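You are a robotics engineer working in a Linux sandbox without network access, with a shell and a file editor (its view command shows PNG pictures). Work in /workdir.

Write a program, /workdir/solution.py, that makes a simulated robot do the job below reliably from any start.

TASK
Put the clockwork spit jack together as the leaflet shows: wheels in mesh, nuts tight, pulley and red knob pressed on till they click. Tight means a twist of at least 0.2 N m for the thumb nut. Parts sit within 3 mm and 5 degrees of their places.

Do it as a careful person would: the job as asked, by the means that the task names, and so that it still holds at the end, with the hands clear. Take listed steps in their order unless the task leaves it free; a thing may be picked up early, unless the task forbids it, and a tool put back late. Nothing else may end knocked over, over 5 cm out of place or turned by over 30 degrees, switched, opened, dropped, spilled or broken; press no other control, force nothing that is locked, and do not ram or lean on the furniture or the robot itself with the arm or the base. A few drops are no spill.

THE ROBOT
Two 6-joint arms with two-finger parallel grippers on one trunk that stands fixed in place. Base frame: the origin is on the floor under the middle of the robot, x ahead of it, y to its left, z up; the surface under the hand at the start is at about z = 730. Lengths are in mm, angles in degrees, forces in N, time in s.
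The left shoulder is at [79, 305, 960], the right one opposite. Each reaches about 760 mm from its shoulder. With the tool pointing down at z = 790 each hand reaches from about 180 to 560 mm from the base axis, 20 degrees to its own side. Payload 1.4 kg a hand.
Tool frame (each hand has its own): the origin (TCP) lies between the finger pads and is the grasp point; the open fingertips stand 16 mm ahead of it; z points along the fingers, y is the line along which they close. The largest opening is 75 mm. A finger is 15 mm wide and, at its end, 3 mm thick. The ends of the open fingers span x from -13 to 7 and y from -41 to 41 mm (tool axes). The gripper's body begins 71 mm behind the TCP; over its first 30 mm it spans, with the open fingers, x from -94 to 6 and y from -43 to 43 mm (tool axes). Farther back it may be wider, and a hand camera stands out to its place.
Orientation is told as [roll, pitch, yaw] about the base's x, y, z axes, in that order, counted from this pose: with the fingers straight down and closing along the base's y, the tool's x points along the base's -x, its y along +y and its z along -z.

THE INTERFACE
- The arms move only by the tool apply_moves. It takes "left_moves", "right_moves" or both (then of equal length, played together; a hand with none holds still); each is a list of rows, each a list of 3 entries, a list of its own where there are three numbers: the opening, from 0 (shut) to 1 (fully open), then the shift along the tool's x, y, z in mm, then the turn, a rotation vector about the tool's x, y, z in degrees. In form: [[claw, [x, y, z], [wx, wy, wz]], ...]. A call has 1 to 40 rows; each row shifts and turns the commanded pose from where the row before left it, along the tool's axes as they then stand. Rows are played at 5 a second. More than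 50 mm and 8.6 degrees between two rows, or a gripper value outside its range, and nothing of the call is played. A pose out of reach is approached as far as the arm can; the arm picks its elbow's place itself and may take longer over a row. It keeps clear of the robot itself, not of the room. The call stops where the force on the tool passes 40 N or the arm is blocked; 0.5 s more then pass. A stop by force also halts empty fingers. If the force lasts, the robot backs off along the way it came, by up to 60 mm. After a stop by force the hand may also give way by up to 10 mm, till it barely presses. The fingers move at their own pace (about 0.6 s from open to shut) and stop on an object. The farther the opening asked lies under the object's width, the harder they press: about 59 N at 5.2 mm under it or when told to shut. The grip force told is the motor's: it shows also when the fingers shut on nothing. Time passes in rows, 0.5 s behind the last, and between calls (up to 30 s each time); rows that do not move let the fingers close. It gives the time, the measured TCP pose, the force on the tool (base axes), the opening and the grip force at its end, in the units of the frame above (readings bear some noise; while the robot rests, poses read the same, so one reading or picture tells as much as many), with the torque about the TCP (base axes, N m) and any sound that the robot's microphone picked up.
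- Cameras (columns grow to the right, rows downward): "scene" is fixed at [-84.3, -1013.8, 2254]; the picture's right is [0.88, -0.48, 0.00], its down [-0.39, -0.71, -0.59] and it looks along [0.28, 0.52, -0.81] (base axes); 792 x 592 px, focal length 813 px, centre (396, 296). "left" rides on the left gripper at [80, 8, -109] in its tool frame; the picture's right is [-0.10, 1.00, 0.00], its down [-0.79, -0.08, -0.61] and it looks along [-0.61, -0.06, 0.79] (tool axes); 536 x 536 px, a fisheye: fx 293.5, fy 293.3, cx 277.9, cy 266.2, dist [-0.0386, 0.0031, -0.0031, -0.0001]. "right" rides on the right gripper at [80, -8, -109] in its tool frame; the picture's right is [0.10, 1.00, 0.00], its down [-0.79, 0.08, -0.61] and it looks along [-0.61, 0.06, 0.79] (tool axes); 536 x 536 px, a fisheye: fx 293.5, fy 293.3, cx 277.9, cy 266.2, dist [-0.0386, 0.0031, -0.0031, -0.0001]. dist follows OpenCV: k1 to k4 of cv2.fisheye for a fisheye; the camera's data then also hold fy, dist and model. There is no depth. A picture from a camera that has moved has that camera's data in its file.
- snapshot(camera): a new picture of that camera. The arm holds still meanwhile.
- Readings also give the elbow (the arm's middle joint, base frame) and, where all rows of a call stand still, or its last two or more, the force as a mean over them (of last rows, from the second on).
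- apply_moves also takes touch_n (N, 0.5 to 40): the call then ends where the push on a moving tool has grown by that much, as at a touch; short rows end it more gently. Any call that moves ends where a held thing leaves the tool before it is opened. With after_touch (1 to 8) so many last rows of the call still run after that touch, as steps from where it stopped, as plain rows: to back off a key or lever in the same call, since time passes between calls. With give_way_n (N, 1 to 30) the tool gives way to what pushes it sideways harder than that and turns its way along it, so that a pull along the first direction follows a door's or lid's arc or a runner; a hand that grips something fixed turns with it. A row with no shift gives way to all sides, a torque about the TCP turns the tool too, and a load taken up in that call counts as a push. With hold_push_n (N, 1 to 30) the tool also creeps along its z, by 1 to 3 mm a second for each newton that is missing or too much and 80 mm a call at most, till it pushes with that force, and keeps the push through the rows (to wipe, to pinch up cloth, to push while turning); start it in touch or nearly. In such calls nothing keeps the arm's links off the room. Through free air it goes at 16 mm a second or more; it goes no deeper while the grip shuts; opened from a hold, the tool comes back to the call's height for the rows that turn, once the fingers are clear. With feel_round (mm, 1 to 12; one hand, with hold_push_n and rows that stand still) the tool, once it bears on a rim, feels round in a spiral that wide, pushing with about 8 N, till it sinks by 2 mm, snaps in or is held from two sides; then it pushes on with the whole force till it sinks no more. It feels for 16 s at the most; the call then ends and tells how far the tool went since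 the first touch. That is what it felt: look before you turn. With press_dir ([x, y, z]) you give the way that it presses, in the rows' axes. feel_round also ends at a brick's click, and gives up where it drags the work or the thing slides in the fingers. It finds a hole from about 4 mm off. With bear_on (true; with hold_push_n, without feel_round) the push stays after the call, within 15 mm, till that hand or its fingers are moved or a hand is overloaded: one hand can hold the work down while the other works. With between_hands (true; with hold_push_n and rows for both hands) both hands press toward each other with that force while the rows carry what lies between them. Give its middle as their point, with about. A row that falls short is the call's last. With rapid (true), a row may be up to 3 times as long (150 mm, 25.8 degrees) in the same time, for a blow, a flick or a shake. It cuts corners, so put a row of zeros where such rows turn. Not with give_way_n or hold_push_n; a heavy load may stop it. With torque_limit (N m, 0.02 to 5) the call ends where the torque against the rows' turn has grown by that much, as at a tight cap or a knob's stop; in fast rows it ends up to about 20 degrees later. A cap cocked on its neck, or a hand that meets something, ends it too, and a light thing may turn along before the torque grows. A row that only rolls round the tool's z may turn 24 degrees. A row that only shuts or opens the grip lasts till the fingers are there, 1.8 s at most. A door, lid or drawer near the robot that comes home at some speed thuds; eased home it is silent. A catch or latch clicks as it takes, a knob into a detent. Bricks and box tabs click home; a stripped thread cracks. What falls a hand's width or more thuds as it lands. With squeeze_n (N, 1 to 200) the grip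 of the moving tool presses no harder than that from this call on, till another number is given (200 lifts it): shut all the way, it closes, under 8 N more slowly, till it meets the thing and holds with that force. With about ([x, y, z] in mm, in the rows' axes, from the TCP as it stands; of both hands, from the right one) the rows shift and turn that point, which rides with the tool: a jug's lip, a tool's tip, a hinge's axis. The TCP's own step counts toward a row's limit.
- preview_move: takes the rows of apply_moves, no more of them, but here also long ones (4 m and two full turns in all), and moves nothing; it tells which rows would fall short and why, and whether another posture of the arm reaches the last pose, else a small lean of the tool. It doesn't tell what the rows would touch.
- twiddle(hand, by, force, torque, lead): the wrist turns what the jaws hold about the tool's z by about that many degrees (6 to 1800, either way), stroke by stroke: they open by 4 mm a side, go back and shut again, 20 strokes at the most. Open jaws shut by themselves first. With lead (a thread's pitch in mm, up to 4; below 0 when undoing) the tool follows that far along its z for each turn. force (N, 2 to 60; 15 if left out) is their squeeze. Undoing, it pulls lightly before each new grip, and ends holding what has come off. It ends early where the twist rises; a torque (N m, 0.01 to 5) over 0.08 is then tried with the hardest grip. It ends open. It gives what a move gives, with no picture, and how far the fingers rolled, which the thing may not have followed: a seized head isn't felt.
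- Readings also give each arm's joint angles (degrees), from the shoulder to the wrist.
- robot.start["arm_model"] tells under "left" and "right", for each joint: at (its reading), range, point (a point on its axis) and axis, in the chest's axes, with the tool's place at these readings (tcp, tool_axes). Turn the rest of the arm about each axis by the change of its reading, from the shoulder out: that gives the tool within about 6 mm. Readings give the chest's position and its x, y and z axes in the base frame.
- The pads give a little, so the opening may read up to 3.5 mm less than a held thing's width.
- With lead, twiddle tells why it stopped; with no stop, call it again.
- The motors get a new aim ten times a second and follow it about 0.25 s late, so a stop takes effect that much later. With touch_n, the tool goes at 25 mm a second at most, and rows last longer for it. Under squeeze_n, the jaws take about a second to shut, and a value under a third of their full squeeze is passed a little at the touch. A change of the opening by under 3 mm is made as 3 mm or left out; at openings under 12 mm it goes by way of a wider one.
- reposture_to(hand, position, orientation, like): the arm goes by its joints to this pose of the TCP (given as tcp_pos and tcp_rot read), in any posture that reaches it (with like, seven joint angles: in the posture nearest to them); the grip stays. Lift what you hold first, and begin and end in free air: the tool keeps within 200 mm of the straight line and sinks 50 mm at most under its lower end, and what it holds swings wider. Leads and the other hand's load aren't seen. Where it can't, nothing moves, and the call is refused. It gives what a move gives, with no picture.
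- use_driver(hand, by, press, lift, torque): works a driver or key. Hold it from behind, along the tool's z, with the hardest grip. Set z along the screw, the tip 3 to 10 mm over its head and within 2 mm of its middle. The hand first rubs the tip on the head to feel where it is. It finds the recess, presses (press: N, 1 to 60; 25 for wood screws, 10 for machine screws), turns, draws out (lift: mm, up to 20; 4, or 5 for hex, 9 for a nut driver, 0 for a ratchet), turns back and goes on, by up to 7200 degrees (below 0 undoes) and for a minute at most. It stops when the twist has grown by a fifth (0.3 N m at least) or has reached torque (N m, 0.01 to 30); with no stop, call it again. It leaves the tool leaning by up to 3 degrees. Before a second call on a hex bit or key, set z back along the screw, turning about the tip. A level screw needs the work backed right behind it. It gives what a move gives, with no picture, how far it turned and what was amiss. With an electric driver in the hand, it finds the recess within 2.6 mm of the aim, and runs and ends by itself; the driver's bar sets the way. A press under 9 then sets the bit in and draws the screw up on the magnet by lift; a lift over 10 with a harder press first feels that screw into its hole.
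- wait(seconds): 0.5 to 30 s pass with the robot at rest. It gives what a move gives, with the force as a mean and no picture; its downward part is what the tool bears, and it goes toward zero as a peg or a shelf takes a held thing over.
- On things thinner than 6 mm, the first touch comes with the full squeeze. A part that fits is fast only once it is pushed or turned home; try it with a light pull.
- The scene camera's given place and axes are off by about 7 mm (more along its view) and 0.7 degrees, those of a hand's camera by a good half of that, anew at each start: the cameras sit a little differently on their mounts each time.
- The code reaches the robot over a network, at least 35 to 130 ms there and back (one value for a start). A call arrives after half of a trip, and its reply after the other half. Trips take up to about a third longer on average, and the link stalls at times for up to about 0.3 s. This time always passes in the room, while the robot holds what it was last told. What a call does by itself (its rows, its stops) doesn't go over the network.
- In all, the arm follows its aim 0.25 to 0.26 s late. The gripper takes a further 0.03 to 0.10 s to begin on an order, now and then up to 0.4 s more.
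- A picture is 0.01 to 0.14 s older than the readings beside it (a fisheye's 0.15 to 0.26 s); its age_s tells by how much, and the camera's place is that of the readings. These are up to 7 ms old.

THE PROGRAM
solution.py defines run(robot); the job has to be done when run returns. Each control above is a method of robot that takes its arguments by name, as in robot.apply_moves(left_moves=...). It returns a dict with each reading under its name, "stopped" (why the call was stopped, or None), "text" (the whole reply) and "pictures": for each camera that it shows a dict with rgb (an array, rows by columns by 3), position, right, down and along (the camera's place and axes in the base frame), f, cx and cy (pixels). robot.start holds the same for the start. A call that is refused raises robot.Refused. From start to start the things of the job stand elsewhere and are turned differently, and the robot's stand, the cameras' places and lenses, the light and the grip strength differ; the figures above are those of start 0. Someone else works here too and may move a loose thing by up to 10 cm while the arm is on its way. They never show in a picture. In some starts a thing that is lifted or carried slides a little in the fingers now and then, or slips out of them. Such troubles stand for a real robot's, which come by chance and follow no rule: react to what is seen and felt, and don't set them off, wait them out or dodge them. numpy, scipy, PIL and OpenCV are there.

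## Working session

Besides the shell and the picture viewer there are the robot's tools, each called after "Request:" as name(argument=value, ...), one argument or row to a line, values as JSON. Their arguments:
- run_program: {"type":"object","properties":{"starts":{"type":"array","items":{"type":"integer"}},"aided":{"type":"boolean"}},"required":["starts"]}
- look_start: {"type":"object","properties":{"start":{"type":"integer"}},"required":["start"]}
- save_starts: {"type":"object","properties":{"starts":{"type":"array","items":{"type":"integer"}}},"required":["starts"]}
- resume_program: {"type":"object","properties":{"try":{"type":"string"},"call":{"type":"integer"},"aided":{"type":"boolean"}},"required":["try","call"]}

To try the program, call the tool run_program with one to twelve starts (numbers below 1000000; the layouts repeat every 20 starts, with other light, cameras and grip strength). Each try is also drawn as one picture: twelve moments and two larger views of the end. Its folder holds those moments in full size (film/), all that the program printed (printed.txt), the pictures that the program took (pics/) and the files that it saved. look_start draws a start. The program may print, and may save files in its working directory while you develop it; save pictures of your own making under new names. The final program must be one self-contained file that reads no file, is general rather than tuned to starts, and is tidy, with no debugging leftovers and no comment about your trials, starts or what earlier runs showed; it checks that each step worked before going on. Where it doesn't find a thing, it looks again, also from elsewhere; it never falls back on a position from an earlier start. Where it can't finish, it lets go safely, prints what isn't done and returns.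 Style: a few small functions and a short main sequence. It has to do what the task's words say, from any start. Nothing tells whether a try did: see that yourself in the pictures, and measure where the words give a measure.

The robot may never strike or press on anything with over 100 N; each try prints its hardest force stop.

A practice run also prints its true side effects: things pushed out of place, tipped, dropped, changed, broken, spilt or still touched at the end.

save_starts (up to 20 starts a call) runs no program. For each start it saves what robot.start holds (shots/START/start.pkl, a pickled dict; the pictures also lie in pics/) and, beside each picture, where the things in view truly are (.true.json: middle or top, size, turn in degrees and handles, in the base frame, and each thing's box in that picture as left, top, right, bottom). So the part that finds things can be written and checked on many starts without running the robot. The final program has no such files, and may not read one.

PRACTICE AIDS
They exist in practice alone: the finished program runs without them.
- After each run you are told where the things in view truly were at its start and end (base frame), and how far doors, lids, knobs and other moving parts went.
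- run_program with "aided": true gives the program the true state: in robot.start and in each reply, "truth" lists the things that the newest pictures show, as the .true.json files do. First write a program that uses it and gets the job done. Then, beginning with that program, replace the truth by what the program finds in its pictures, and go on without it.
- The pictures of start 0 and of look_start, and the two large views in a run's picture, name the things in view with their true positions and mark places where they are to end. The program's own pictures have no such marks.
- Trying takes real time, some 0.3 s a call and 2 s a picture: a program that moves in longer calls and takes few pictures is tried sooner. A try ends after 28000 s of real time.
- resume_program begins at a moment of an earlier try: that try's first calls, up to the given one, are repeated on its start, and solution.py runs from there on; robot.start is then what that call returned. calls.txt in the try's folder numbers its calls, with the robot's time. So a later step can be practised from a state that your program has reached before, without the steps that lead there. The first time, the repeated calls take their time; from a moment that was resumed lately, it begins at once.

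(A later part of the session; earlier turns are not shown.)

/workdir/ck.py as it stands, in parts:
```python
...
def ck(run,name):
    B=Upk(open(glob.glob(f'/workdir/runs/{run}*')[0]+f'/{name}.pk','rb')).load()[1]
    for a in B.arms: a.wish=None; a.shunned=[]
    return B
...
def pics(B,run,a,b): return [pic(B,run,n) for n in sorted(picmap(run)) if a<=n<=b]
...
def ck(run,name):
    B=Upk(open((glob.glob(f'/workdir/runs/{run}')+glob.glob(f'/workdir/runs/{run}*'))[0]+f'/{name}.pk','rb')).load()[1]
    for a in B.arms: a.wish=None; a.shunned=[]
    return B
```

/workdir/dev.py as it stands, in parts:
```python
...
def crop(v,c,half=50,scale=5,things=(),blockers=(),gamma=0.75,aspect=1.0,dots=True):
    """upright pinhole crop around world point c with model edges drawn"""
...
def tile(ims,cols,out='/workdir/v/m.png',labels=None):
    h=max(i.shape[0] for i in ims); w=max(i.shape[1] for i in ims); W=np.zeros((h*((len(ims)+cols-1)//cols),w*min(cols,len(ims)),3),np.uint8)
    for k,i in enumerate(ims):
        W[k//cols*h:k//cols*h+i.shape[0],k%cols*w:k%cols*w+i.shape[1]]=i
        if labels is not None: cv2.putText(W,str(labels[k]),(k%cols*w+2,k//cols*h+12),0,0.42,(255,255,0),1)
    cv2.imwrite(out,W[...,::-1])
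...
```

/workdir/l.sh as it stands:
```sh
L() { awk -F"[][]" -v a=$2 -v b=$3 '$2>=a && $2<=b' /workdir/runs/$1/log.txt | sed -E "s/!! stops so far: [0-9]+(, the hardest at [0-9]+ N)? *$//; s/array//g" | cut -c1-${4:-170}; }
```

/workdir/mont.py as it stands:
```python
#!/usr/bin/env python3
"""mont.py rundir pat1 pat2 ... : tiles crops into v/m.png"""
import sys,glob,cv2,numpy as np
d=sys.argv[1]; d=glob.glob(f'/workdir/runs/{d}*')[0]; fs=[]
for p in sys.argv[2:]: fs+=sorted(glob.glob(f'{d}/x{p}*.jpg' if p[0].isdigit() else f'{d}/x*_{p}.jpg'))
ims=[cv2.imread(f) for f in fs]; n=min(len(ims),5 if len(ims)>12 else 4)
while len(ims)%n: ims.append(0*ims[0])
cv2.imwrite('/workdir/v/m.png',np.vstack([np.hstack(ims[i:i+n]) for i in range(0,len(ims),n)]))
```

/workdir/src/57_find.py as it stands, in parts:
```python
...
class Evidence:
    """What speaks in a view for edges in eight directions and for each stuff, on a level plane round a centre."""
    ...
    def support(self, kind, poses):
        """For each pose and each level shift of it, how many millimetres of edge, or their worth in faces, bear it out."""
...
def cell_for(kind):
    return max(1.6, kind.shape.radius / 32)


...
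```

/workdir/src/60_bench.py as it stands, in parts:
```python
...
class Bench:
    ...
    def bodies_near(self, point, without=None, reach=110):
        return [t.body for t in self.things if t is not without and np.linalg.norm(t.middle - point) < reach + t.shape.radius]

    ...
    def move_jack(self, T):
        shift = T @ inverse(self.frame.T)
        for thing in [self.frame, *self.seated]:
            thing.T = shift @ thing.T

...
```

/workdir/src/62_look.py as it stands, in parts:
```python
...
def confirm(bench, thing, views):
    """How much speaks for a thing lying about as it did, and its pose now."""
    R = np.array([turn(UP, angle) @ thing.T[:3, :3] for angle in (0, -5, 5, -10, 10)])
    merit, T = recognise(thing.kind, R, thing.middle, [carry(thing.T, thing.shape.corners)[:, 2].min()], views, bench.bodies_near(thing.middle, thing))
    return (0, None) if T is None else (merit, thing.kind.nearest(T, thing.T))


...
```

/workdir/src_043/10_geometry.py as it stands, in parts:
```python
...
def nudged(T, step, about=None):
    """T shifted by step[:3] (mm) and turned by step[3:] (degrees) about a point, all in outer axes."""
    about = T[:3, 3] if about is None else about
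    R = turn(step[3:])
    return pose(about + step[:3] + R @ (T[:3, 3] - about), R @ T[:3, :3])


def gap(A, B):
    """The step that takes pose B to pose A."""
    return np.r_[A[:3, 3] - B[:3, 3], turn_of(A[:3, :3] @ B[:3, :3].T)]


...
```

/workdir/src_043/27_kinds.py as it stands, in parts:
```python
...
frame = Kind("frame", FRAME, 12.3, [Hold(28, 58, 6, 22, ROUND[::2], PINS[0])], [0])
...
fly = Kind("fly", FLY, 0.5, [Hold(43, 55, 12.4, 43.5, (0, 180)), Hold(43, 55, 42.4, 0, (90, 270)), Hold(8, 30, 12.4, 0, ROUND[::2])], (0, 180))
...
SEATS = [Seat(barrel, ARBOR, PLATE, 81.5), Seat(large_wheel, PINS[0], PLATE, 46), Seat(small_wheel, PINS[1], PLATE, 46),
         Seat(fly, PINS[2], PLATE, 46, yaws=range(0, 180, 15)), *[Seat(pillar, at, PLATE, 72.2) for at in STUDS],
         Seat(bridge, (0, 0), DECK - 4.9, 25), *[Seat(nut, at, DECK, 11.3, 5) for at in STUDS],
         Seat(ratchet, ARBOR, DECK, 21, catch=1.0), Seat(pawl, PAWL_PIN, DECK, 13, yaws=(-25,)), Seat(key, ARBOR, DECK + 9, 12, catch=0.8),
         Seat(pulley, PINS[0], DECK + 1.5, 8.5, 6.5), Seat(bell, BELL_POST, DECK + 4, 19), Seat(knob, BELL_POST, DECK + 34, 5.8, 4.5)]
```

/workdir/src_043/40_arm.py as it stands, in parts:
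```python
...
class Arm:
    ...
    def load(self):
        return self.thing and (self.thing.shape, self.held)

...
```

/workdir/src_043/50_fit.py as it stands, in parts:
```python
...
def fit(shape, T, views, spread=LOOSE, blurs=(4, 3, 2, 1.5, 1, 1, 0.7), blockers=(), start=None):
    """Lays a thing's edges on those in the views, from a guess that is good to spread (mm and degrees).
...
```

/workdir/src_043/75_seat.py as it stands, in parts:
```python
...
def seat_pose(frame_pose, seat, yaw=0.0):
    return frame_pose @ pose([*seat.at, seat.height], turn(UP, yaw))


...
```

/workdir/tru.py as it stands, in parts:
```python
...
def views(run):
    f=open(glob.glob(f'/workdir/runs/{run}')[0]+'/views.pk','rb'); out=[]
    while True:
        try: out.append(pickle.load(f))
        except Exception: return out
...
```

```bash
cd /workdir && export OMP_NUM_THREADS=1 OPENBLAS_NUM_THREADS=1 && cat > _s.py <<'E'
from ck import *
run='045_start26'; B=ck(run,'s3')
f=[t for t in B.things if t.kind is fly][0]
vs=[]
with open(f'runs/{run}/views.pk','rb') as h:
    try:
        while 1: vs.append(pickle.load(h))
    except EOFError: pass
for v in vs:
    if v[0]==285: f.T=v[6][0]
    if v[0]==282 and v[1].startswith('jack'): B.move_jack(nudged(B.frame.T,gap(v[6][0],B.frame.T)*[1,1,1,0,0,1]))
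for v in vs:
    if v[0]==285: f.T=v[6][0]
print(f.T, gap(f.T,seat_pose(B.frame.T,SEATS[3])))
V=pics(B,run,283,298); print([v.n for v in V])
out=[]
for v in V:
    bodies=B.bodies_near(f.middle,f)
    c=Evidence(v,f.middle,bodies,cell_for(fly)); c0=Evidence(v,f.middle,(),cell_for(fly))
    s=c.support(fly,f.T[None])[0]; s0=c0.support(fly,f.T[None])[0]
    T,share,_=fit(fly.shape,f.T,[v],np.array([3,3,.7,.3,.3,8]),(3,2,1.5,1,1,1),bodies)
    print(v.n,'ground',s[6:11,6:11].max().round(),'plain',s0[6:11,6:11].max().round(),'share',round(share,2),gap(T,f.T),confirm(B,f,[v])[0])
    out.append(crop(v,f.middle,50,3,[(fly.shape,T)]))
tile(out,5)
E
python3 _s.py; cat src/50_fit.py; sed -n 1,108p src/30_views.py
```

```text
[[ -0.26  -0.96   0.   289.78]
 [  0.96  -0.26  -0.01 -44.15]
 [  0.01  -0.     1.   748.  ]
 [  0.     0.     0.     1.  ]] [  -0.34   -0.64    3.37    0.01    0.8  -164.87]
[285, 289, 292, 295, 298]
285 ground -9.0 plain 61.0 share 0.32 [ 0.31  0.29  0.03 -0.    0.01 -2.36] 0
289 ground 39.0 plain 44.0 share 0.4 [-0.79  1.85  0.06 -0.03  0.   -0.62] 19.499822155238213
292 ground 54.0 plain 61.0 share 0.34 [-0.2   2.39  0.03  0.06 -0.07  0.29] 18.097965355286025
295 ground 16.0 plain 61.0 share 0.31 [-0.29  0.95  0.07  0.03 -0.06  0.63] 2.077394622049864
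298 ground 38.0 plain 57.0 share 0.42 [-1.45 -0.47  0.06  0.    0.04  1.01] 19.601575946564076
# ---------------------------------------------------------------- fitting

LOOSE = np.array([20, 20, 20, 10, 10, 10.0])


def fit(shape, T, views, spread=LOOSE, blurs=(4, 3, 2, 1.5, 1, 1, 0.7), blockers=(), start=None):
    """Lays a thing's edges on those in the views, from a guess that is good to spread (mm and degrees).

    Gives the pose, the share of its edges that were found, and the information on the pose."""
    guess, T = T, T if start is None else start
    trust = np.diag(1 / np.square(spread)) if np.ndim(spread) == 1 else spread
    for blur in blurs:
        H, g, found, count = (sum(x) for x in zip(*[v.pull(shape, T, blockers, blur) for v in views]))
        T = nudged(T, np.linalg.solve(H + trust, g + trust @ gap(guess, T)))
    return T, found / max(count, 20), H


def trust_about(T, about, spread):
    """The information on a pose T whose doubts are given at another pose, in the axes of that one."""
    A = np.kron(np.eye(2), about[:3, :3].T) @ lever(about[:3, 3] - T[:3, 3])
    return A.T / np.square(spread) @ A


def top_view(view, low, high, z, size):
    """The picture as it lies on a level plane, with x along rows and y along columns; and the plane's points."""
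    grid = np.stack(np.meshgrid(np.arange(low[0], high[0], size), np.arange(low[1], high[1], size), [z], indexing="ij"), -1)[:, :, 0]
    return sample(view.rgb, view.project(grid)), grid
# ---------------------------------------------------------------- pictures

class View:
    """A picture with the pose T of its camera; masks are the things that ride with the camera."""

    def __init__(self, picture, T=None):
        self.rgb = picture["rgb"]
        self.focal = np.array([picture["f"], picture.get("fy", picture["f"])])
        self.centre = np.array([picture["cx"], picture["cy"]])
        self.dist = picture.get("dist")
        axes = np.array([picture["right"], picture["down"], picture["along"]]).T
        self.told = pose(picture["position"], Rotation.from_matrix(axes).as_matrix())
        self.T = self.told if T is None else T
        self.masks = []

    @property
    @lru_cache(14)
    def slopes(self):
        return slopes_of(self.rgb)

    def tints(self):
        """Redness, yellowness, brightness and grain at each pixel, all as logarithms."""
        red, green, blue = cv2.split(np.log(cv2.GaussianBlur(self.rgb.astype(np.float32), (0, 0), 0.8) + 8))
        grain = cv2.GaussianBlur(np.log(np.sqrt(np.linalg.norm(self.slopes, axis=2)) + 1), (0, 0), 1.5)
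        return np.dstack([red - green - 0.38 * (green - blue), green - blue, (red + green + blue) / 3, grain])

    @property
    def eye(self):
        return self.T[:3, 3]

    def stretch(self, angle):
        return np.polyval([*self.dist[::-1], 1], angle * angle)

    def project(self, points):
        v = (points - self.eye) @ self.T[:3, :3]
        if self.dist is None:
            return v[..., :2] / v[..., 2:] * self.focal + self.centre
        side = np.maximum(np.hypot(v[..., 0], v[..., 1]), 1e-9)
        angle = np.minimum(np.arctan2(side, v[..., 2]), 1.5)
        return v[..., :2] * (angle * self.stretch(angle) / side)[..., None] * self.focal + self.centre

    def rays(self, pixels):
        flat = (pixels - self.centre) / self.focal
        if self.dist is None:
            return unit(np.concatenate([flat, np.ones_like(flat[..., :1])], -1)) @ self.T[:3, :3].T
        angle = bent = np.maximum(np.linalg.norm(flat, axis=-1, keepdims=True), 1e-9)
        for _ in range(5):
            angle = bent / self.stretch(angle)
        return np.concatenate([flat * np.sin(angle) / bent, np.cos(angle)], -1) @ self.T[:3, :3].T

    def inside(self, pixels, border=4):
        ok = ((pixels > border) & (pixels < np.array(self.rgb.shape[1::-1]) - border)).all(-1)
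        return ok if self.dist is None else ok & (np.linalg.norm(pixels - self.centre, axis=-1) < LENS_CIRCLE - border)

    def sees(self, points, blockers=()):
        """Which points are in the picture and not behind one of the blockers, which are (shape, pose) pairs."""
        ok = self.inside(self.project(points))
        far = np.linalg.norm(points - self.eye, axis=1)
        rays = (points - self.eye) / far[:, None]
        for shape, T in [(s, self.T @ M) for s, M in self.masks] + list(blockers):
            ok[ok] = shape.cast(T, self.eye, rays[ok])[0] > far[ok] - 0.8
        return ok

    def trace(self, shape, T, blockers=(), spacing=3.0):
        """Points on the visible edges of a thing, their pixels, the normals there, and the pixels moved per mm."""
        size = np.linalg.norm(carry(T, shape.middle) - self.eye) / self.focal[0]
        points, along = shape.outline(T, self.eye, spacing * size)
        ok = self.sees(points, [(shape, T), *blockers])
        points, along = points[ok], along[ok]
        pixels = self.project(points)
        rates = self.project(points + 0.01 * np.eye(3)[:, None]) * 100 - pixels * 100
        normals = unit(np.einsum("kni,nk->ni", rates, along))[:, ::-1] * [1, -1]
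        return points, pixels, normals, np.einsum("kni,ni->nk", rates, normals)

    def edges_near(self, pixels, normals, reach):
        """Along each normal: the offsets in pixels of like-turned edges, and how clear they are (0 to 1)."""
        steps = np.arange(-reach - 1, reach + 2.0)
        slopes = sample(self.slopes, pixels[:, None] + normals[:, None] * steps[:, None])
        twice = np.c_[normals[:, 0] ** 2 - normals[:, 1] ** 2, 2 * normals[:, 0] * normals[:, 1]]
        across = np.sqrt(np.maximum(2 * np.einsum("nsi,ni->ns", slopes, twice) - np.linalg.norm(slopes, axis=2), 0))
        before, here, after = across[:, :-2], across[:, 1:-1], across[:, 2:]
        peak = (here > before) & (here >= after)
        shift = 0.5 * (before - after) / np.minimum(before + after - 2 * here, -1e-6)
        return steps[1:-1] + np.where(peak, shift, 0), np.where(peak, here ** 2 / (here ** 2 + 4.0 ** 2), 0)

    def pull(self, shape, T, blockers, blur, about=None):
        """Normal equations for the step that lays a thing's edges on the picture's, and how many found one."""
        points, pixels, normals, rates = self.trace(shape, T, blockers)
        if len(points) < 4:
            return np.zeros((6, 6)), np.zeros(6), 0.0, 0
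        offsets, clear = self.edges_near(pixels, normals, int(3 * blur + 1))
        odds = clear * np.exp(-0.5 * (offsets / blur) ** 2)
        weight = odds.sum(1) / (odds.sum(1) + 0.25)
        miss = (odds * offsets).sum(1) / (odds.sum(1) + 1e-9)
        J = np.c_[rates, np.radians(np.cross(points - (T[:3, 3] if about is None else about), rates))]
        scaled = J.T * weight / (2 * blur) ** 2
        return scaled @ J, scaled @ miss, odds.max(1).sum(), len(points)


def slopes_of(rgb):
    """Squared colour slope at each pixel, as a vector at twice the slope's angle."""
    soft = cv2.GaussianBlur(rgb.astype(np.float32), (0, 0), 0.6)
    gx, gy = (cv2.Scharr(soft, -1, *way, scale=1 / 32) for way in ((1, 0), (0, 1)))
    return np.dstack([(gx * gx - gy * gy).mean(2), 2 * (gx * gy).mean(2)])


def sample(image, pixels):
    return cv2.remap(image, pixels.astype(np.float32), None, cv2.INTER_LINEAR, borderMode=cv2.BORDER_REPLICATE)
```

```bash
cd /workdir && cat src/65_plan.py; . ./l.sh; L 045_start33 630 720 200 | grep -E "##|!!" | grep -v review | head -40;  L 045_start32 312 391 200 | grep -E "##|!!" | grep -v review | head -20; python3 mont.py 045_start33 065 066 067 068 069
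```

```text
# ---------------------------------------------------------------- choosing grasps

Stop = namedtuple("Stop", "poses extra rise final")    # poses to put a part in next, and what each costs from there on
TO_WRIST = unit(np.array([-44.0, 0, -215]))    # a push along this line doesn't bend the wrist
REGRASP = 4.0    # what one more move costs
FREE = 55        # the least radius of a free spot
SITE = np.array([310, 0])    # where both hands work with ease
LEDGES = [(ARBOR[0] - 20, 0, PLATE + 23.5), (15, 0, DECK), (-88, 13, DECK)]    # on the barrel and on the bridge


def hardship(arm, relief, grasps, poses, rise, pushed=False, least=-1.0):
    """How awkward each of the grasps is with the part at each of the poses."""
    tools = poses[None] @ np.array([grasp.T for grasp in grasps])[:, None]
    cost = np.full(tools.shape[:2], np.inf)
    for width in {grasp.width for grasp in grasps}:
        ok = np.array([grasp.width == width for grasp in grasps])[:, None] & (tools[..., 2, 2] < -0.3) & (np.abs(tools[..., 2, 1]) < 0.55)
        ok[ok] = carry_all(tools[ok], WRIST.corners[::2])[..., 2].min(1) > TABLE_TOP + 6
        ease = np.minimum(arm.ease(tools[ok]), arm.ease(pose([0, 0, rise]) @ tools[ok]) + 2)
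        ok[ok] = ease > 4
        ease, tool = ease[ease > 4], tools[ok]
        room = relief.hand_room(tool, width + GAPS[0])
        room[room < 1] = np.maximum(room[room < 1], np.minimum(relief.hand_room(tool[room < 1], width + GAPS[-1]), 2) / 2 - 0.5)
        aslant = (25 if pushed else 1) * (1 - (tool[:, 2, :3] @ TO_WRIST) ** 2)
        cost[ok] = np.where(room >= least, (12 / ease) ** 2 + 2 / np.maximum(room, 1) + 3 * np.maximum(1 - room, 0) + aslant + 8 * tool[:, 2, 1] ** 2, np.inf)
    return cost + sum(REGRASP * (np.linalg.norm((tools - T) * [1, 1, 1, 0.02], axis=(2, 3)) < 0.7) for T in arm.shunned)


def taking(bench, relief, kind, poses):
    """For each arm and grasp: what it costs to take a part at the best of some poses that are all the same, and that pose."""
    cost = np.concatenate([hardship(arm, relief, kind.grasps, poses, 25) for arm in bench.arms])
    return cost.min(1) + np.tile([grasp.flaw for grasp in kind.grasps], 2), poses[cost.argmin(1)]


def leaving(bench, relief, kind, stop):
    """For each arm and grasp, what it costs to put a part at a stop."""
    return np.concatenate([hardship(arm, relief, kind.grasps, stop.poses, stop.rise, stop.final) + stop.extra for arm in bench.arms]).min(1)


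def resting(shape, spot, R):
    """The pose in which a thing with these axes touches down with its middle over the spot."""
    middle = R @ shape.middle
    return pose([spot[0] - middle[0], spot[1] - middle[1], spot[2] - (shape.corners @ R[2]).min()], R)


def rests(bench, thing, spots, lying, risk=0.0):
    """Stops on the spots: upright or nearly; if lying, also as the part lies now, and a disc on its edge."""
    kind, yaws, relief = thing.kind, [turn(UP, yaw) for yaw in range(0, 360, 30)], bench.relief(without=thing)
    axes = yaws[:max(1, 12 // len(kind.spins))]
    if lying:
        axes = axes + [yaw @ thing.T[:3, :3] for yaw in yaws if not upright(thing.T, 40)]
        axes = axes + [yaw @ ON_EDGE for yaw in yaws if kind.lean and thing.T[2, 2] < -0.5]
    for spot, R in product(spots, axes):
        tilts = [tilt for tilt in (0, -15, 15, -30, 30) if abs(tilt) <= kind.lean]
        spins = [spin for spin in kind.spins[:, :3, :3] if R[2, 2] > 0.7 or abs((R @ spin)[2, 1]) < 0.3 or len(kind.spins) < 5]
        poses = [resting(kind.shape, spot, R @ spin @ turn([0, 1, 0], tilt)) for tilt in tilts for spin in spins]
        if kind.shape.radius < FREE or relief.room(raised(poses[0], 8.5)[None], kind.shape.skin(5.0))[0] >= 8:
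            yield Stop(np.array(poses), np.repeat(risk + (spot[2] < MAT_TOP - 1) + np.abs(tilts) / 10, len(spins)), 25, False)


def free_spots(bench, thing):
    """Level places with room round them, handy for either arm: on the mat, where parts show best, and on the table."""
    top, half = bench.relief(without=thing).tops[0].reshape(Relief.SIZE)[::3, ::3], max(FREE, round(0.65 * thing.shape.radius))
    places = np.dstack([np.stack(np.indices(top.shape), -1) * 3.0 + Relief.LOW, top])
    on_table = (np.abs(carry(inverse(bench.mat.T), places)[..., :2]) < TABLE_HALF - half - 20).all(-1)
    window = cv2.getStructuringElement(cv2.MORPH_ELLIPSE, (2 * (half // 3) + 1,) * 2)
    free = on_table & (cv2.dilate(top, window) - cv2.erode(top, window) < 1) & (np.linalg.norm(places[..., :2] - SITE, axis=2) > 230)
    floors = [places[free & (np.abs(top - height) < 1)] for height in (MAT_TOP, TABLE_TOP)]
    return [floor[np.linalg.norm((floor[:, :2] - [330, y]) * [1, 0.6], axis=1).argmin()] for floor in floors if len(floor) for y in (280, -280)]


def ledges(bench, thing):
    """Free places on the jack, where a slim part can be stood up with the hand far aslant."""
    relief, foot = bench.relief(thing), thing.shape.corners[thing.shape.corners[:, 2] < 16]
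    spots = carry(bench.frame.T, LEDGES)
    return [spot for spot in spots if relief.room(pose(spot + UP)[None], foot)[0] > 0 > relief.room(pose(spot - UP)[None], np.zeros((1, 3)))[0]]


def plan(bench, thing, goal):
    """The arm and grasp that begin the easiest way to bring a part to the goal, and the stops on such ways."""
    kind, stops = thing.kind, [goal]
    first, starts = taking(bench, bench.relief(), kind, thing.T @ kind.twins)
    relief = bench.relief(without=thing)
    onward = leaving(bench, relief, kind, goal)
    if (first + onward).min() > 2.2 * REGRASP and kind is not frame:
        stages = [*rests(bench, thing, free_spots(bench, thing), True), *rests(bench, thing, ledges(bench, thing), False, REGRASP)]
        puts, takes = [leaving(bench, relief, kind, stop) for stop in stages], [taking(bench, relief, kind, stop.poses[stop.extra == stop.extra.min()])[0] for stop in stages]
        for _ in range(3):
            further = [REGRASP + (take + onward).min() for take in takes]
            onward = np.min([onward] + [put + cost for put, cost in zip(puts, further)], 0)
        stops += [stop._replace(extra=stop.extra + cost) for stop, cost in zip(stages, further)]
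    best = np.argmin(first + onward)
    say('plan', kind.name, round(angle_between(thing.T[:3, 2], UP)), 'cost', first[best].round(1), onward[best].round(1), len(stops))
    if not np.isfinite(first[best] + onward[best]):
        raise Stuck(f"no grasp brings the {kind.name} to its place")
    thing.T = starts[best]
    return bench.arms[best // len(kind.grasps)], kind.grasps[best % len(kind.grasps)], stops


def next_stop(bench, arm, stops):
    """The best of the stops for a part as it lies in the hand, and its pose there."""
    grasp, relief = Grasp(inverse(arm.held), round(arm.width + 1), 0), bench.relief()
    costs = [hardship(arm, relief, [grasp], stop.poses, stop.rise, stop.final, -3)[0] + stop.extra for stop in stops]
    stop, cost = min(zip(stops, costs), key=lambda pair: pair[1].min())
    say('next', stop.final, cost.min().round(1), round(angle_between(stop.poses[cost.argmin()][:3, 2], UP)))
    if not np.isfinite(cost.min()):
        raise Stuck(f"the {arm.thing.kind.name} can't be put down as it is held")
    arm.wish = stop.poses[cost.argmin()] @ grasp.T
    return stop, stop.poses[cost.argmin()]
[632] ## jack 0.48 [ 0.5 -0.7 -0.8  0.1  0.1 -0.2]
[632] ## height thumb nut 1 [(0.34, -0.3), (0.42, 1.1), (0.17, 5.0), (0.11, 9.1), (0.16, 11.9)] [-0.6 -0.2  1.1 -0.1  0.1 -0.1]
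[632] ## ===== s10 clock 1431.9 cpu 108 MB 387 05:03
[647] ## way up thumb nut 28 4 [63. 16.]
[647] ## way up thumb nut 28 4 [66. 11.]
[647] ## inspect thumb nut 60 ((0.7516407956972109, 0.6021040941869567), 28)
[647] ## plan thumb nut 28 cost 1.7 0.8 1
[651] ## approach thumb nut right 62 [ 5.4 -3.7  0.2 -0.1 -0.4 -0. ] 25.2 [-1.3  0.  19.9] [ 0.2  0.  -1. ]
[651] ## TROUBLE the thumb nut isn't where it was
[664] ## way up thumb nut 28 4 [58.  8.]
[664] ## way up thumb nut 28 4 [57.  7.]
[664] ## inspect thumb nut 58 ((0.14900817449755646, 0.7845548885580598), 28)
[664] ## plan thumb nut 28 cost 4.5 0.4 1
[668] ## approach thumb nut right 88 [ 6.1 -2.4 -0.2 -2.5 -0.  -1.3] 25.2 [-0.4  0.  23.1] [ 0.2  0.  -1. ]
[668] ## TROUBLE the thumb nut isn't where it was
[681] ## way up thumb nut 29 4 [72. 16.]
[681] ## way up thumb nut 29 4 [72. 15.]
[681] ## inspect thumb nut 56 ((0.08737905189280527, 0.908273895620167), 29)
[681] ## plan thumb nut 29 cost 5.0 0.4 1
[685] ## approach thumb nut right 92 [ 5.4 -4.2  0.  -0.2  0.5 -0.1] 25.2 [-0.4  0.  23.1] [ 0.2  0.  -1. ]
[685] ## TROUBLE the thumb nut isn't where it was
[698] ## way up thumb nut 30 4 [70. 12.]
[698] ## way up thumb nut 30 4 [70. 16.]
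[698] ## inspect thumb nut 62 ((0.14734903964605703, 1.7388134619858127), 30)
[698] ## plan thumb nut 30 cost 6.1 1.6 1
[702] ## approach thumb nut right 72 [ 4.1 -3.6  0.  -4.   1.4 -2.4] 25.2 [ 2.   0.  20.5] [ 0.  0. -1.]
[702] ## way in [-4.   0.1  0. ]
[707] ## at [ 1.4 -0.1  0.6] [ 0.  -0.2 -0.3 -0.  -0.1 -0. ]
[710] ## in hand (35, ([ 0.3, -0.1,  0.1, -0. ,  0.4, -0. ])) (33, ([ 0.1, -0.2,  0.6, -0.1,  0.9, -0. ])) 
[710] ## next True 1.5 0
[710] ## next True 1.5 0
[714] ## in hand (31, ([ 0.2,  0.2, -0.2, -0.2,  0.8,  0. ])) (31, ([-8.6,  0.3,  8.8, -0.1, -8.4, -0.1])) 
[714] ## jack 0.57 [ 0.4  1.4 -1.  -0.1  0.3 -0.1]
[718] ## tap [0. 0.] 0.0 [ 0.1 -0.7 -6.8] [0.6 0.2 4. ] 15.52
[718] ## end [ 0.1 -0.7  4.5 -0.2 -0.1 -0. ]
[312] ## jack 0.56 [ 0.2 -0.8  0.2  0.1 -0.  -0. ]
[312] ## height pillar 1 [(0.41, -0.4), (0.33, 4.0), (0.34, 5.4), (0.17, 9.7), (0.15, 11.4)] [-0.   0.2 -0.4 -0.1  0.   0.3]
[312] ## ===== s5 clock 728.8 cpu 99 MB 356 04:53
[326] ## inspect pillar 69 ((0.9645050140465605, 0.6733205126544828), 90)
[326] ## plan pillar 90 cost 3.9 6.4 54
[330] ## approach pillar left 24 [ 7.7 15.3  0.2 -0.1 -0.   1.7] 15.6 [11.6  0.  49.1] [-0.8  0.  -0.6]
[330] ## TROUBLE the pillar isn't where it was
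[344] ## inspect pillar 73 ((0.12783403363944998, 0.6086237135406874), 90)
[344] ## plan pillar 90 cost 7.8 6.4 54
[348] ## approach pillar left 35 [ 0.5  3.1  0.2  0.9 -0.   0.2] 15.6 [11.6  0.  49.1] [-0.8  0.  -0.6]
[348] ## way in [0. 0. 0.]
[354] ## at [-0.  -0.1  0.7] [ 0.1 -0.2 -0.1 -0.   0.2  0.1]
[357] ## in hand (15, ([ 0.5,  0.3, -0.1, -0.1,  0.3, -0.3])) (12, ([-4.9, -0.1,  6.4,  0.1, -1.9,  0.1])) 
[357] ## next False 6.4 0
[361] ## in hand (49, ([ 1.2, -0.8, -0.3,  0.3,  0.8,  0.6])) (48, ([ 2.1, -0.7, -1.4,  0.3,  1. ,  0.8])) 
[363] ## down [ 1.5 -1.1 -0.1 -0.2 -0.3  0. ] [-2.5 -0.6  1.8]
[366] ## plan pillar 0 cost 1.1 0.8 1
[369] ## approach pillar left 109 [-2.1  0.8  0.  -0.   0.  -0. ] 15.6 [-1.2  0.  48.9] [ 0.2  0.  -1. ]
[369] ## way in [0. 0. 0.]
[371] ## at [-0.2 -1.2 -0.9] [-0.  -0.2  0.  -0.   0.  -0. ]
```

View /workdir/v/m.png

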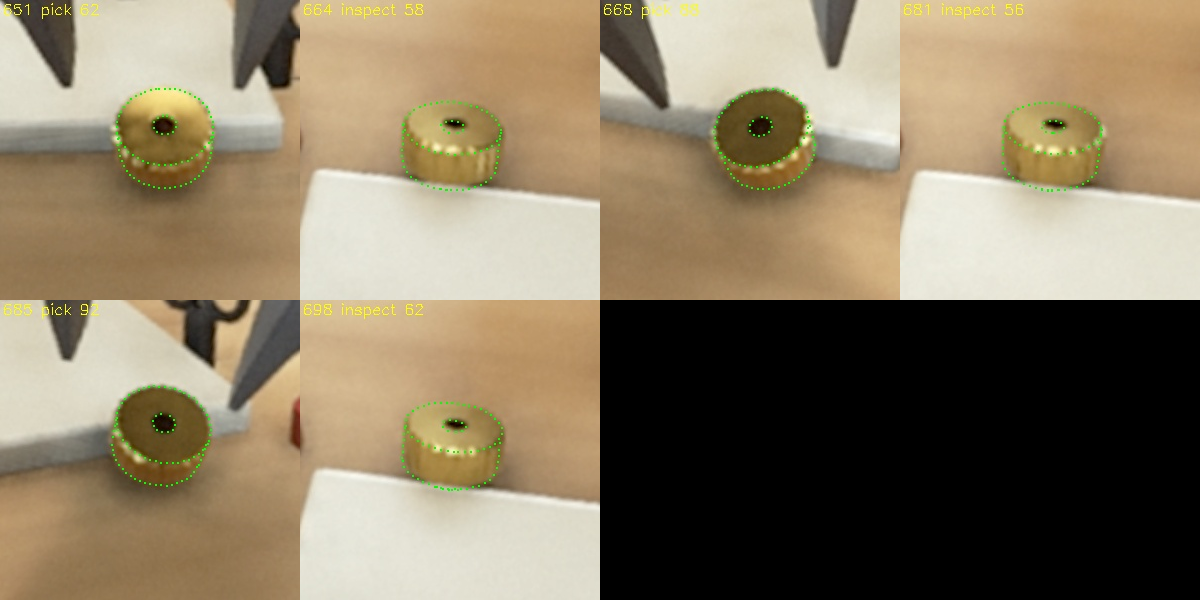

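```bash
cd /workdir && cat > _s.py <<'E'
import glob,re
for kind in ('large wheel','small wheel','fly','spring barrel','ratchet','key','pawl','bell','pillar','bridge'):
    out=[]
    for f in sorted(glob.glob('runs/04[0-5]*/log.txt')):
        cur=None; sl=[]
        for l in open(f):
            if '## approach' in l: cur=l.split('approach ')[1]; sl=[]
            if '## slide' in l:
                m=re.findall(r'\[([^\]]*)\]',l); sl.append((float(l.split()[3]),float(m[2].split()[2]),float(m[4].split()[2]),int(l.split(']')[2].split()[0])))
            if '## height' in l and cur and cur.startswith(kind) and sl:
                h=float(re.findall(r'\[([^\]]*)\]',l)[-1].split()[2])
                s=[x for x in sl if x[3]<0] or sl[-1:]
                out.append('/'.join(f'{x[1]:.1f}' for x in s)+f'>{h:.0f}'); sl=[]
    print(kind,' '.join(out))
E
python3 _s.py
```

```text
large wheel 4.7/4.5/-0.7>-0 6.0/0.6>-0 -0.0>-0 0.3>0 0.3>-0 -0.1>0 0.3>0 -0.4>-0 0.1>-0 0.1>-0 5.7/0.2>-0 5.1/2.6>-0 0.4>1 -0.6>0 -0.3>-0 0.5>-0 5.7/0.5>0 1.2>0 0.1>-0 -0.6>1 6.0/0.0>0 -0.3>-0 -0.8>-0 -0.1>0
small wheel 0.4>1 -1.4>0 -0.3>1 3.6/3.6/-0.5>0 0.3>1 1.1>1 3.7/3.5/-0.7>0 3.2/-1.1>1 -0.9>0 0.3>1 -0.2>1 -0.2>0 -2.3>1 1.1>1 0.7>2 -0.3>1 -1.2>2 4.7/0.4>1 4.6/4.7/1.2>1 1.2>0 -0.2>2 -1.1>1 4.7/2.1>1 0.4>1
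fly 0.7>-0 5.1/0.5>0 0.4>1 0.2>-0 -0.8>-0 0.2>-0 0.1>-0 -0.8>1 0.3>-0 4.7/0.5>0 0.6>-0 -0.7>0 0.6>-0 -0.5>-0 0.7>-0 0.4>0 1.1>0 0.2>1 3.6/-0.8>2 2.6>5 0.5>-0 4.0/-0.5>-0 -0.5>1 1.3>0
spring barrel -1.3>0 -1.3>0 -1.7>0 -0.8>1 -1.3>0 -0.3>-0 -0.3>0 -1.1>1 -1.1>0 -0.7>1 -1.0>1 -0.6>0 -0.9>0 -0.3>0 -1.0>0 -0.7>-0 -1.0>1 -0.9>0 -1.7>0 -1.6>-0 -0.7>0 -1.2>0 -1.6>0 -0.4>1
ratchet -0.7>0 -0.8>-0 -1.5>-0 -1.4>-1 -0.6>-0 -2.5>-0 -2.1>-0 10.1/9.2/9.4/8.6/8.3/8.6/8.3/8.4/8.1/7.4/7.8/6.9/5.8>0 -1.4>-0 -1.4>0 -1.4>-0 -0.9>-0 -0.5>0 -0.9>-0 -2.1>-0 -1.1>-0 -0.3>-0 -0.7>-1 -1.3>-0 -0.9>-0 -1.2>-0
key -0.7>-1 -0.4>-0 -1.4>-0 -0.6>-0 -1.0>-1 -1.2>-0 -0.2>0 -0.2>-0 -2.4>-1 0.2>-0 -0.8>-0 0.0>-0 -1.4>-0 -1.2>-0 -1.0>-0 -0.8>-0 -1.8>-1 -1.9>-1 -0.5>-0
pawl -0.1>-0 1.3>0 0.2>2 -1.7>-0 -0.4>0 -0.9>0 0.1>-0 0.3>-0 -0.9>-0 0.0>2 -0.8>0 -0.1>-0 -0.5>-0 0.1>0 -0.2>-0 6.0/5.6/6.1/5.4/5.6/6.2/5.3/5.9/5.8/5.5/6.5/5.3/5.8>0 0.6>-0 -0.6>-0 0.9>0 0.2>0
bell -1.3>-1 -1.0>1 -0.6>1 -1.1>-0 -1.2>1 -1.3>-0 -0.9>2 0.1>-1 -1.5>-0 -0.6>-1 -1.1>-1 -1.3>-0 -0.8>-1 -1.3>-1 -1.5>0 -0.6>1 -0.7>-1 -0.9>-0 -1.7>0
pillar -0.8>-0 -0.7>-0 -0.8>0 -1.2>-0 -1.0>-0 -1.0>-0 -0.7>-0 0.3>-0 0.7>0 -1.0>-0 -0.7>4 0.1>-1 -0.8>-0 0.1>0 0.1>-0 -1.8>-0 -0.6>-0 6.9/4.2/0.9>-0 -0.6>5 0.7>-1 0.5>-1 -0.6>-0 -0.9>4 -0.5>-0 -1.2>4 3.2/3.2/3.3/2.8/4.0/3.3/3.9/3.4/3.5/4.2/3.4/3.0/3.3>0 -1.6>5 -0.2>0 -0.9>-0 -0.8>4 -1.6>-0 -0.5>-0 -0.4>-0 1.9>-0 0.1>4 -1.2>-0 -0.5>-0 -0.2>-0 0.4>-0 -0.1>0 -1.9>-1 -1.3>-0 -0.3>-0 6.0/5.8/6.4/6.1/5.6/6.4/5.6/5.6/6.1/6.0/6.2/5.9/5.9>0 -0.3>-0 -0.7>0 -1.1>0 -1.4>0 -1.0>0 -0.5>0 -0.6>-0 -0.3>-0 -1.1>-0 -0.2>-1 0.0>0 -0.4>-0 -1.5>-0 -1.3>-0 -0.9>-0 -0.1>0 -0.0>-1 -0.7>-0 -0.6>-0 -0.7>-0 -1.2>-0 -1.2>0 -0.4>-0 -0.9>-0 -0.2>-0 -1.7>-0
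bridge 4.2/3.3/2.3/2.8/2.7>-0 4.3/3.9/3.8/4.2/0.3>2 15.6/5.0/0.2/-0.0>-1 15.4/4.0/0.0/-0.1>-0 4.2/4.1/4.2/-0.2>-0 6.3/6.4/5.3/4.1/2.3>2 5.3/5.6/4.8/5.3/1.0>2 6.1/6.2/5.6/6.0/1.9>2 5.2/5.1/0.9/1.0>-0 1.4/1.4/1.6/1.9>0 4.2/3.7/1.1/1.9>3 3.9/3.3/3.8/3.1/3.4/3.1/3.0/-0.2>0 4.5/4.3/4.1/3.4/3.1/1.3>-0 -0.4/-0.7/0.7/-0.5>-0 16.1/5.7/2.1>2 0.1/0.1/0.6/0.2>0 4.9/5.0/2.6/0.8>2 15.1/4.8/0.1>2 3.4/-0.7/-0.3/-0.1>2 4.1/4.2/3.7/2.1>2 17.1/6.1/6.3/5.9/1.2>2 4.4/4.0/4.1/0.7>-1
```

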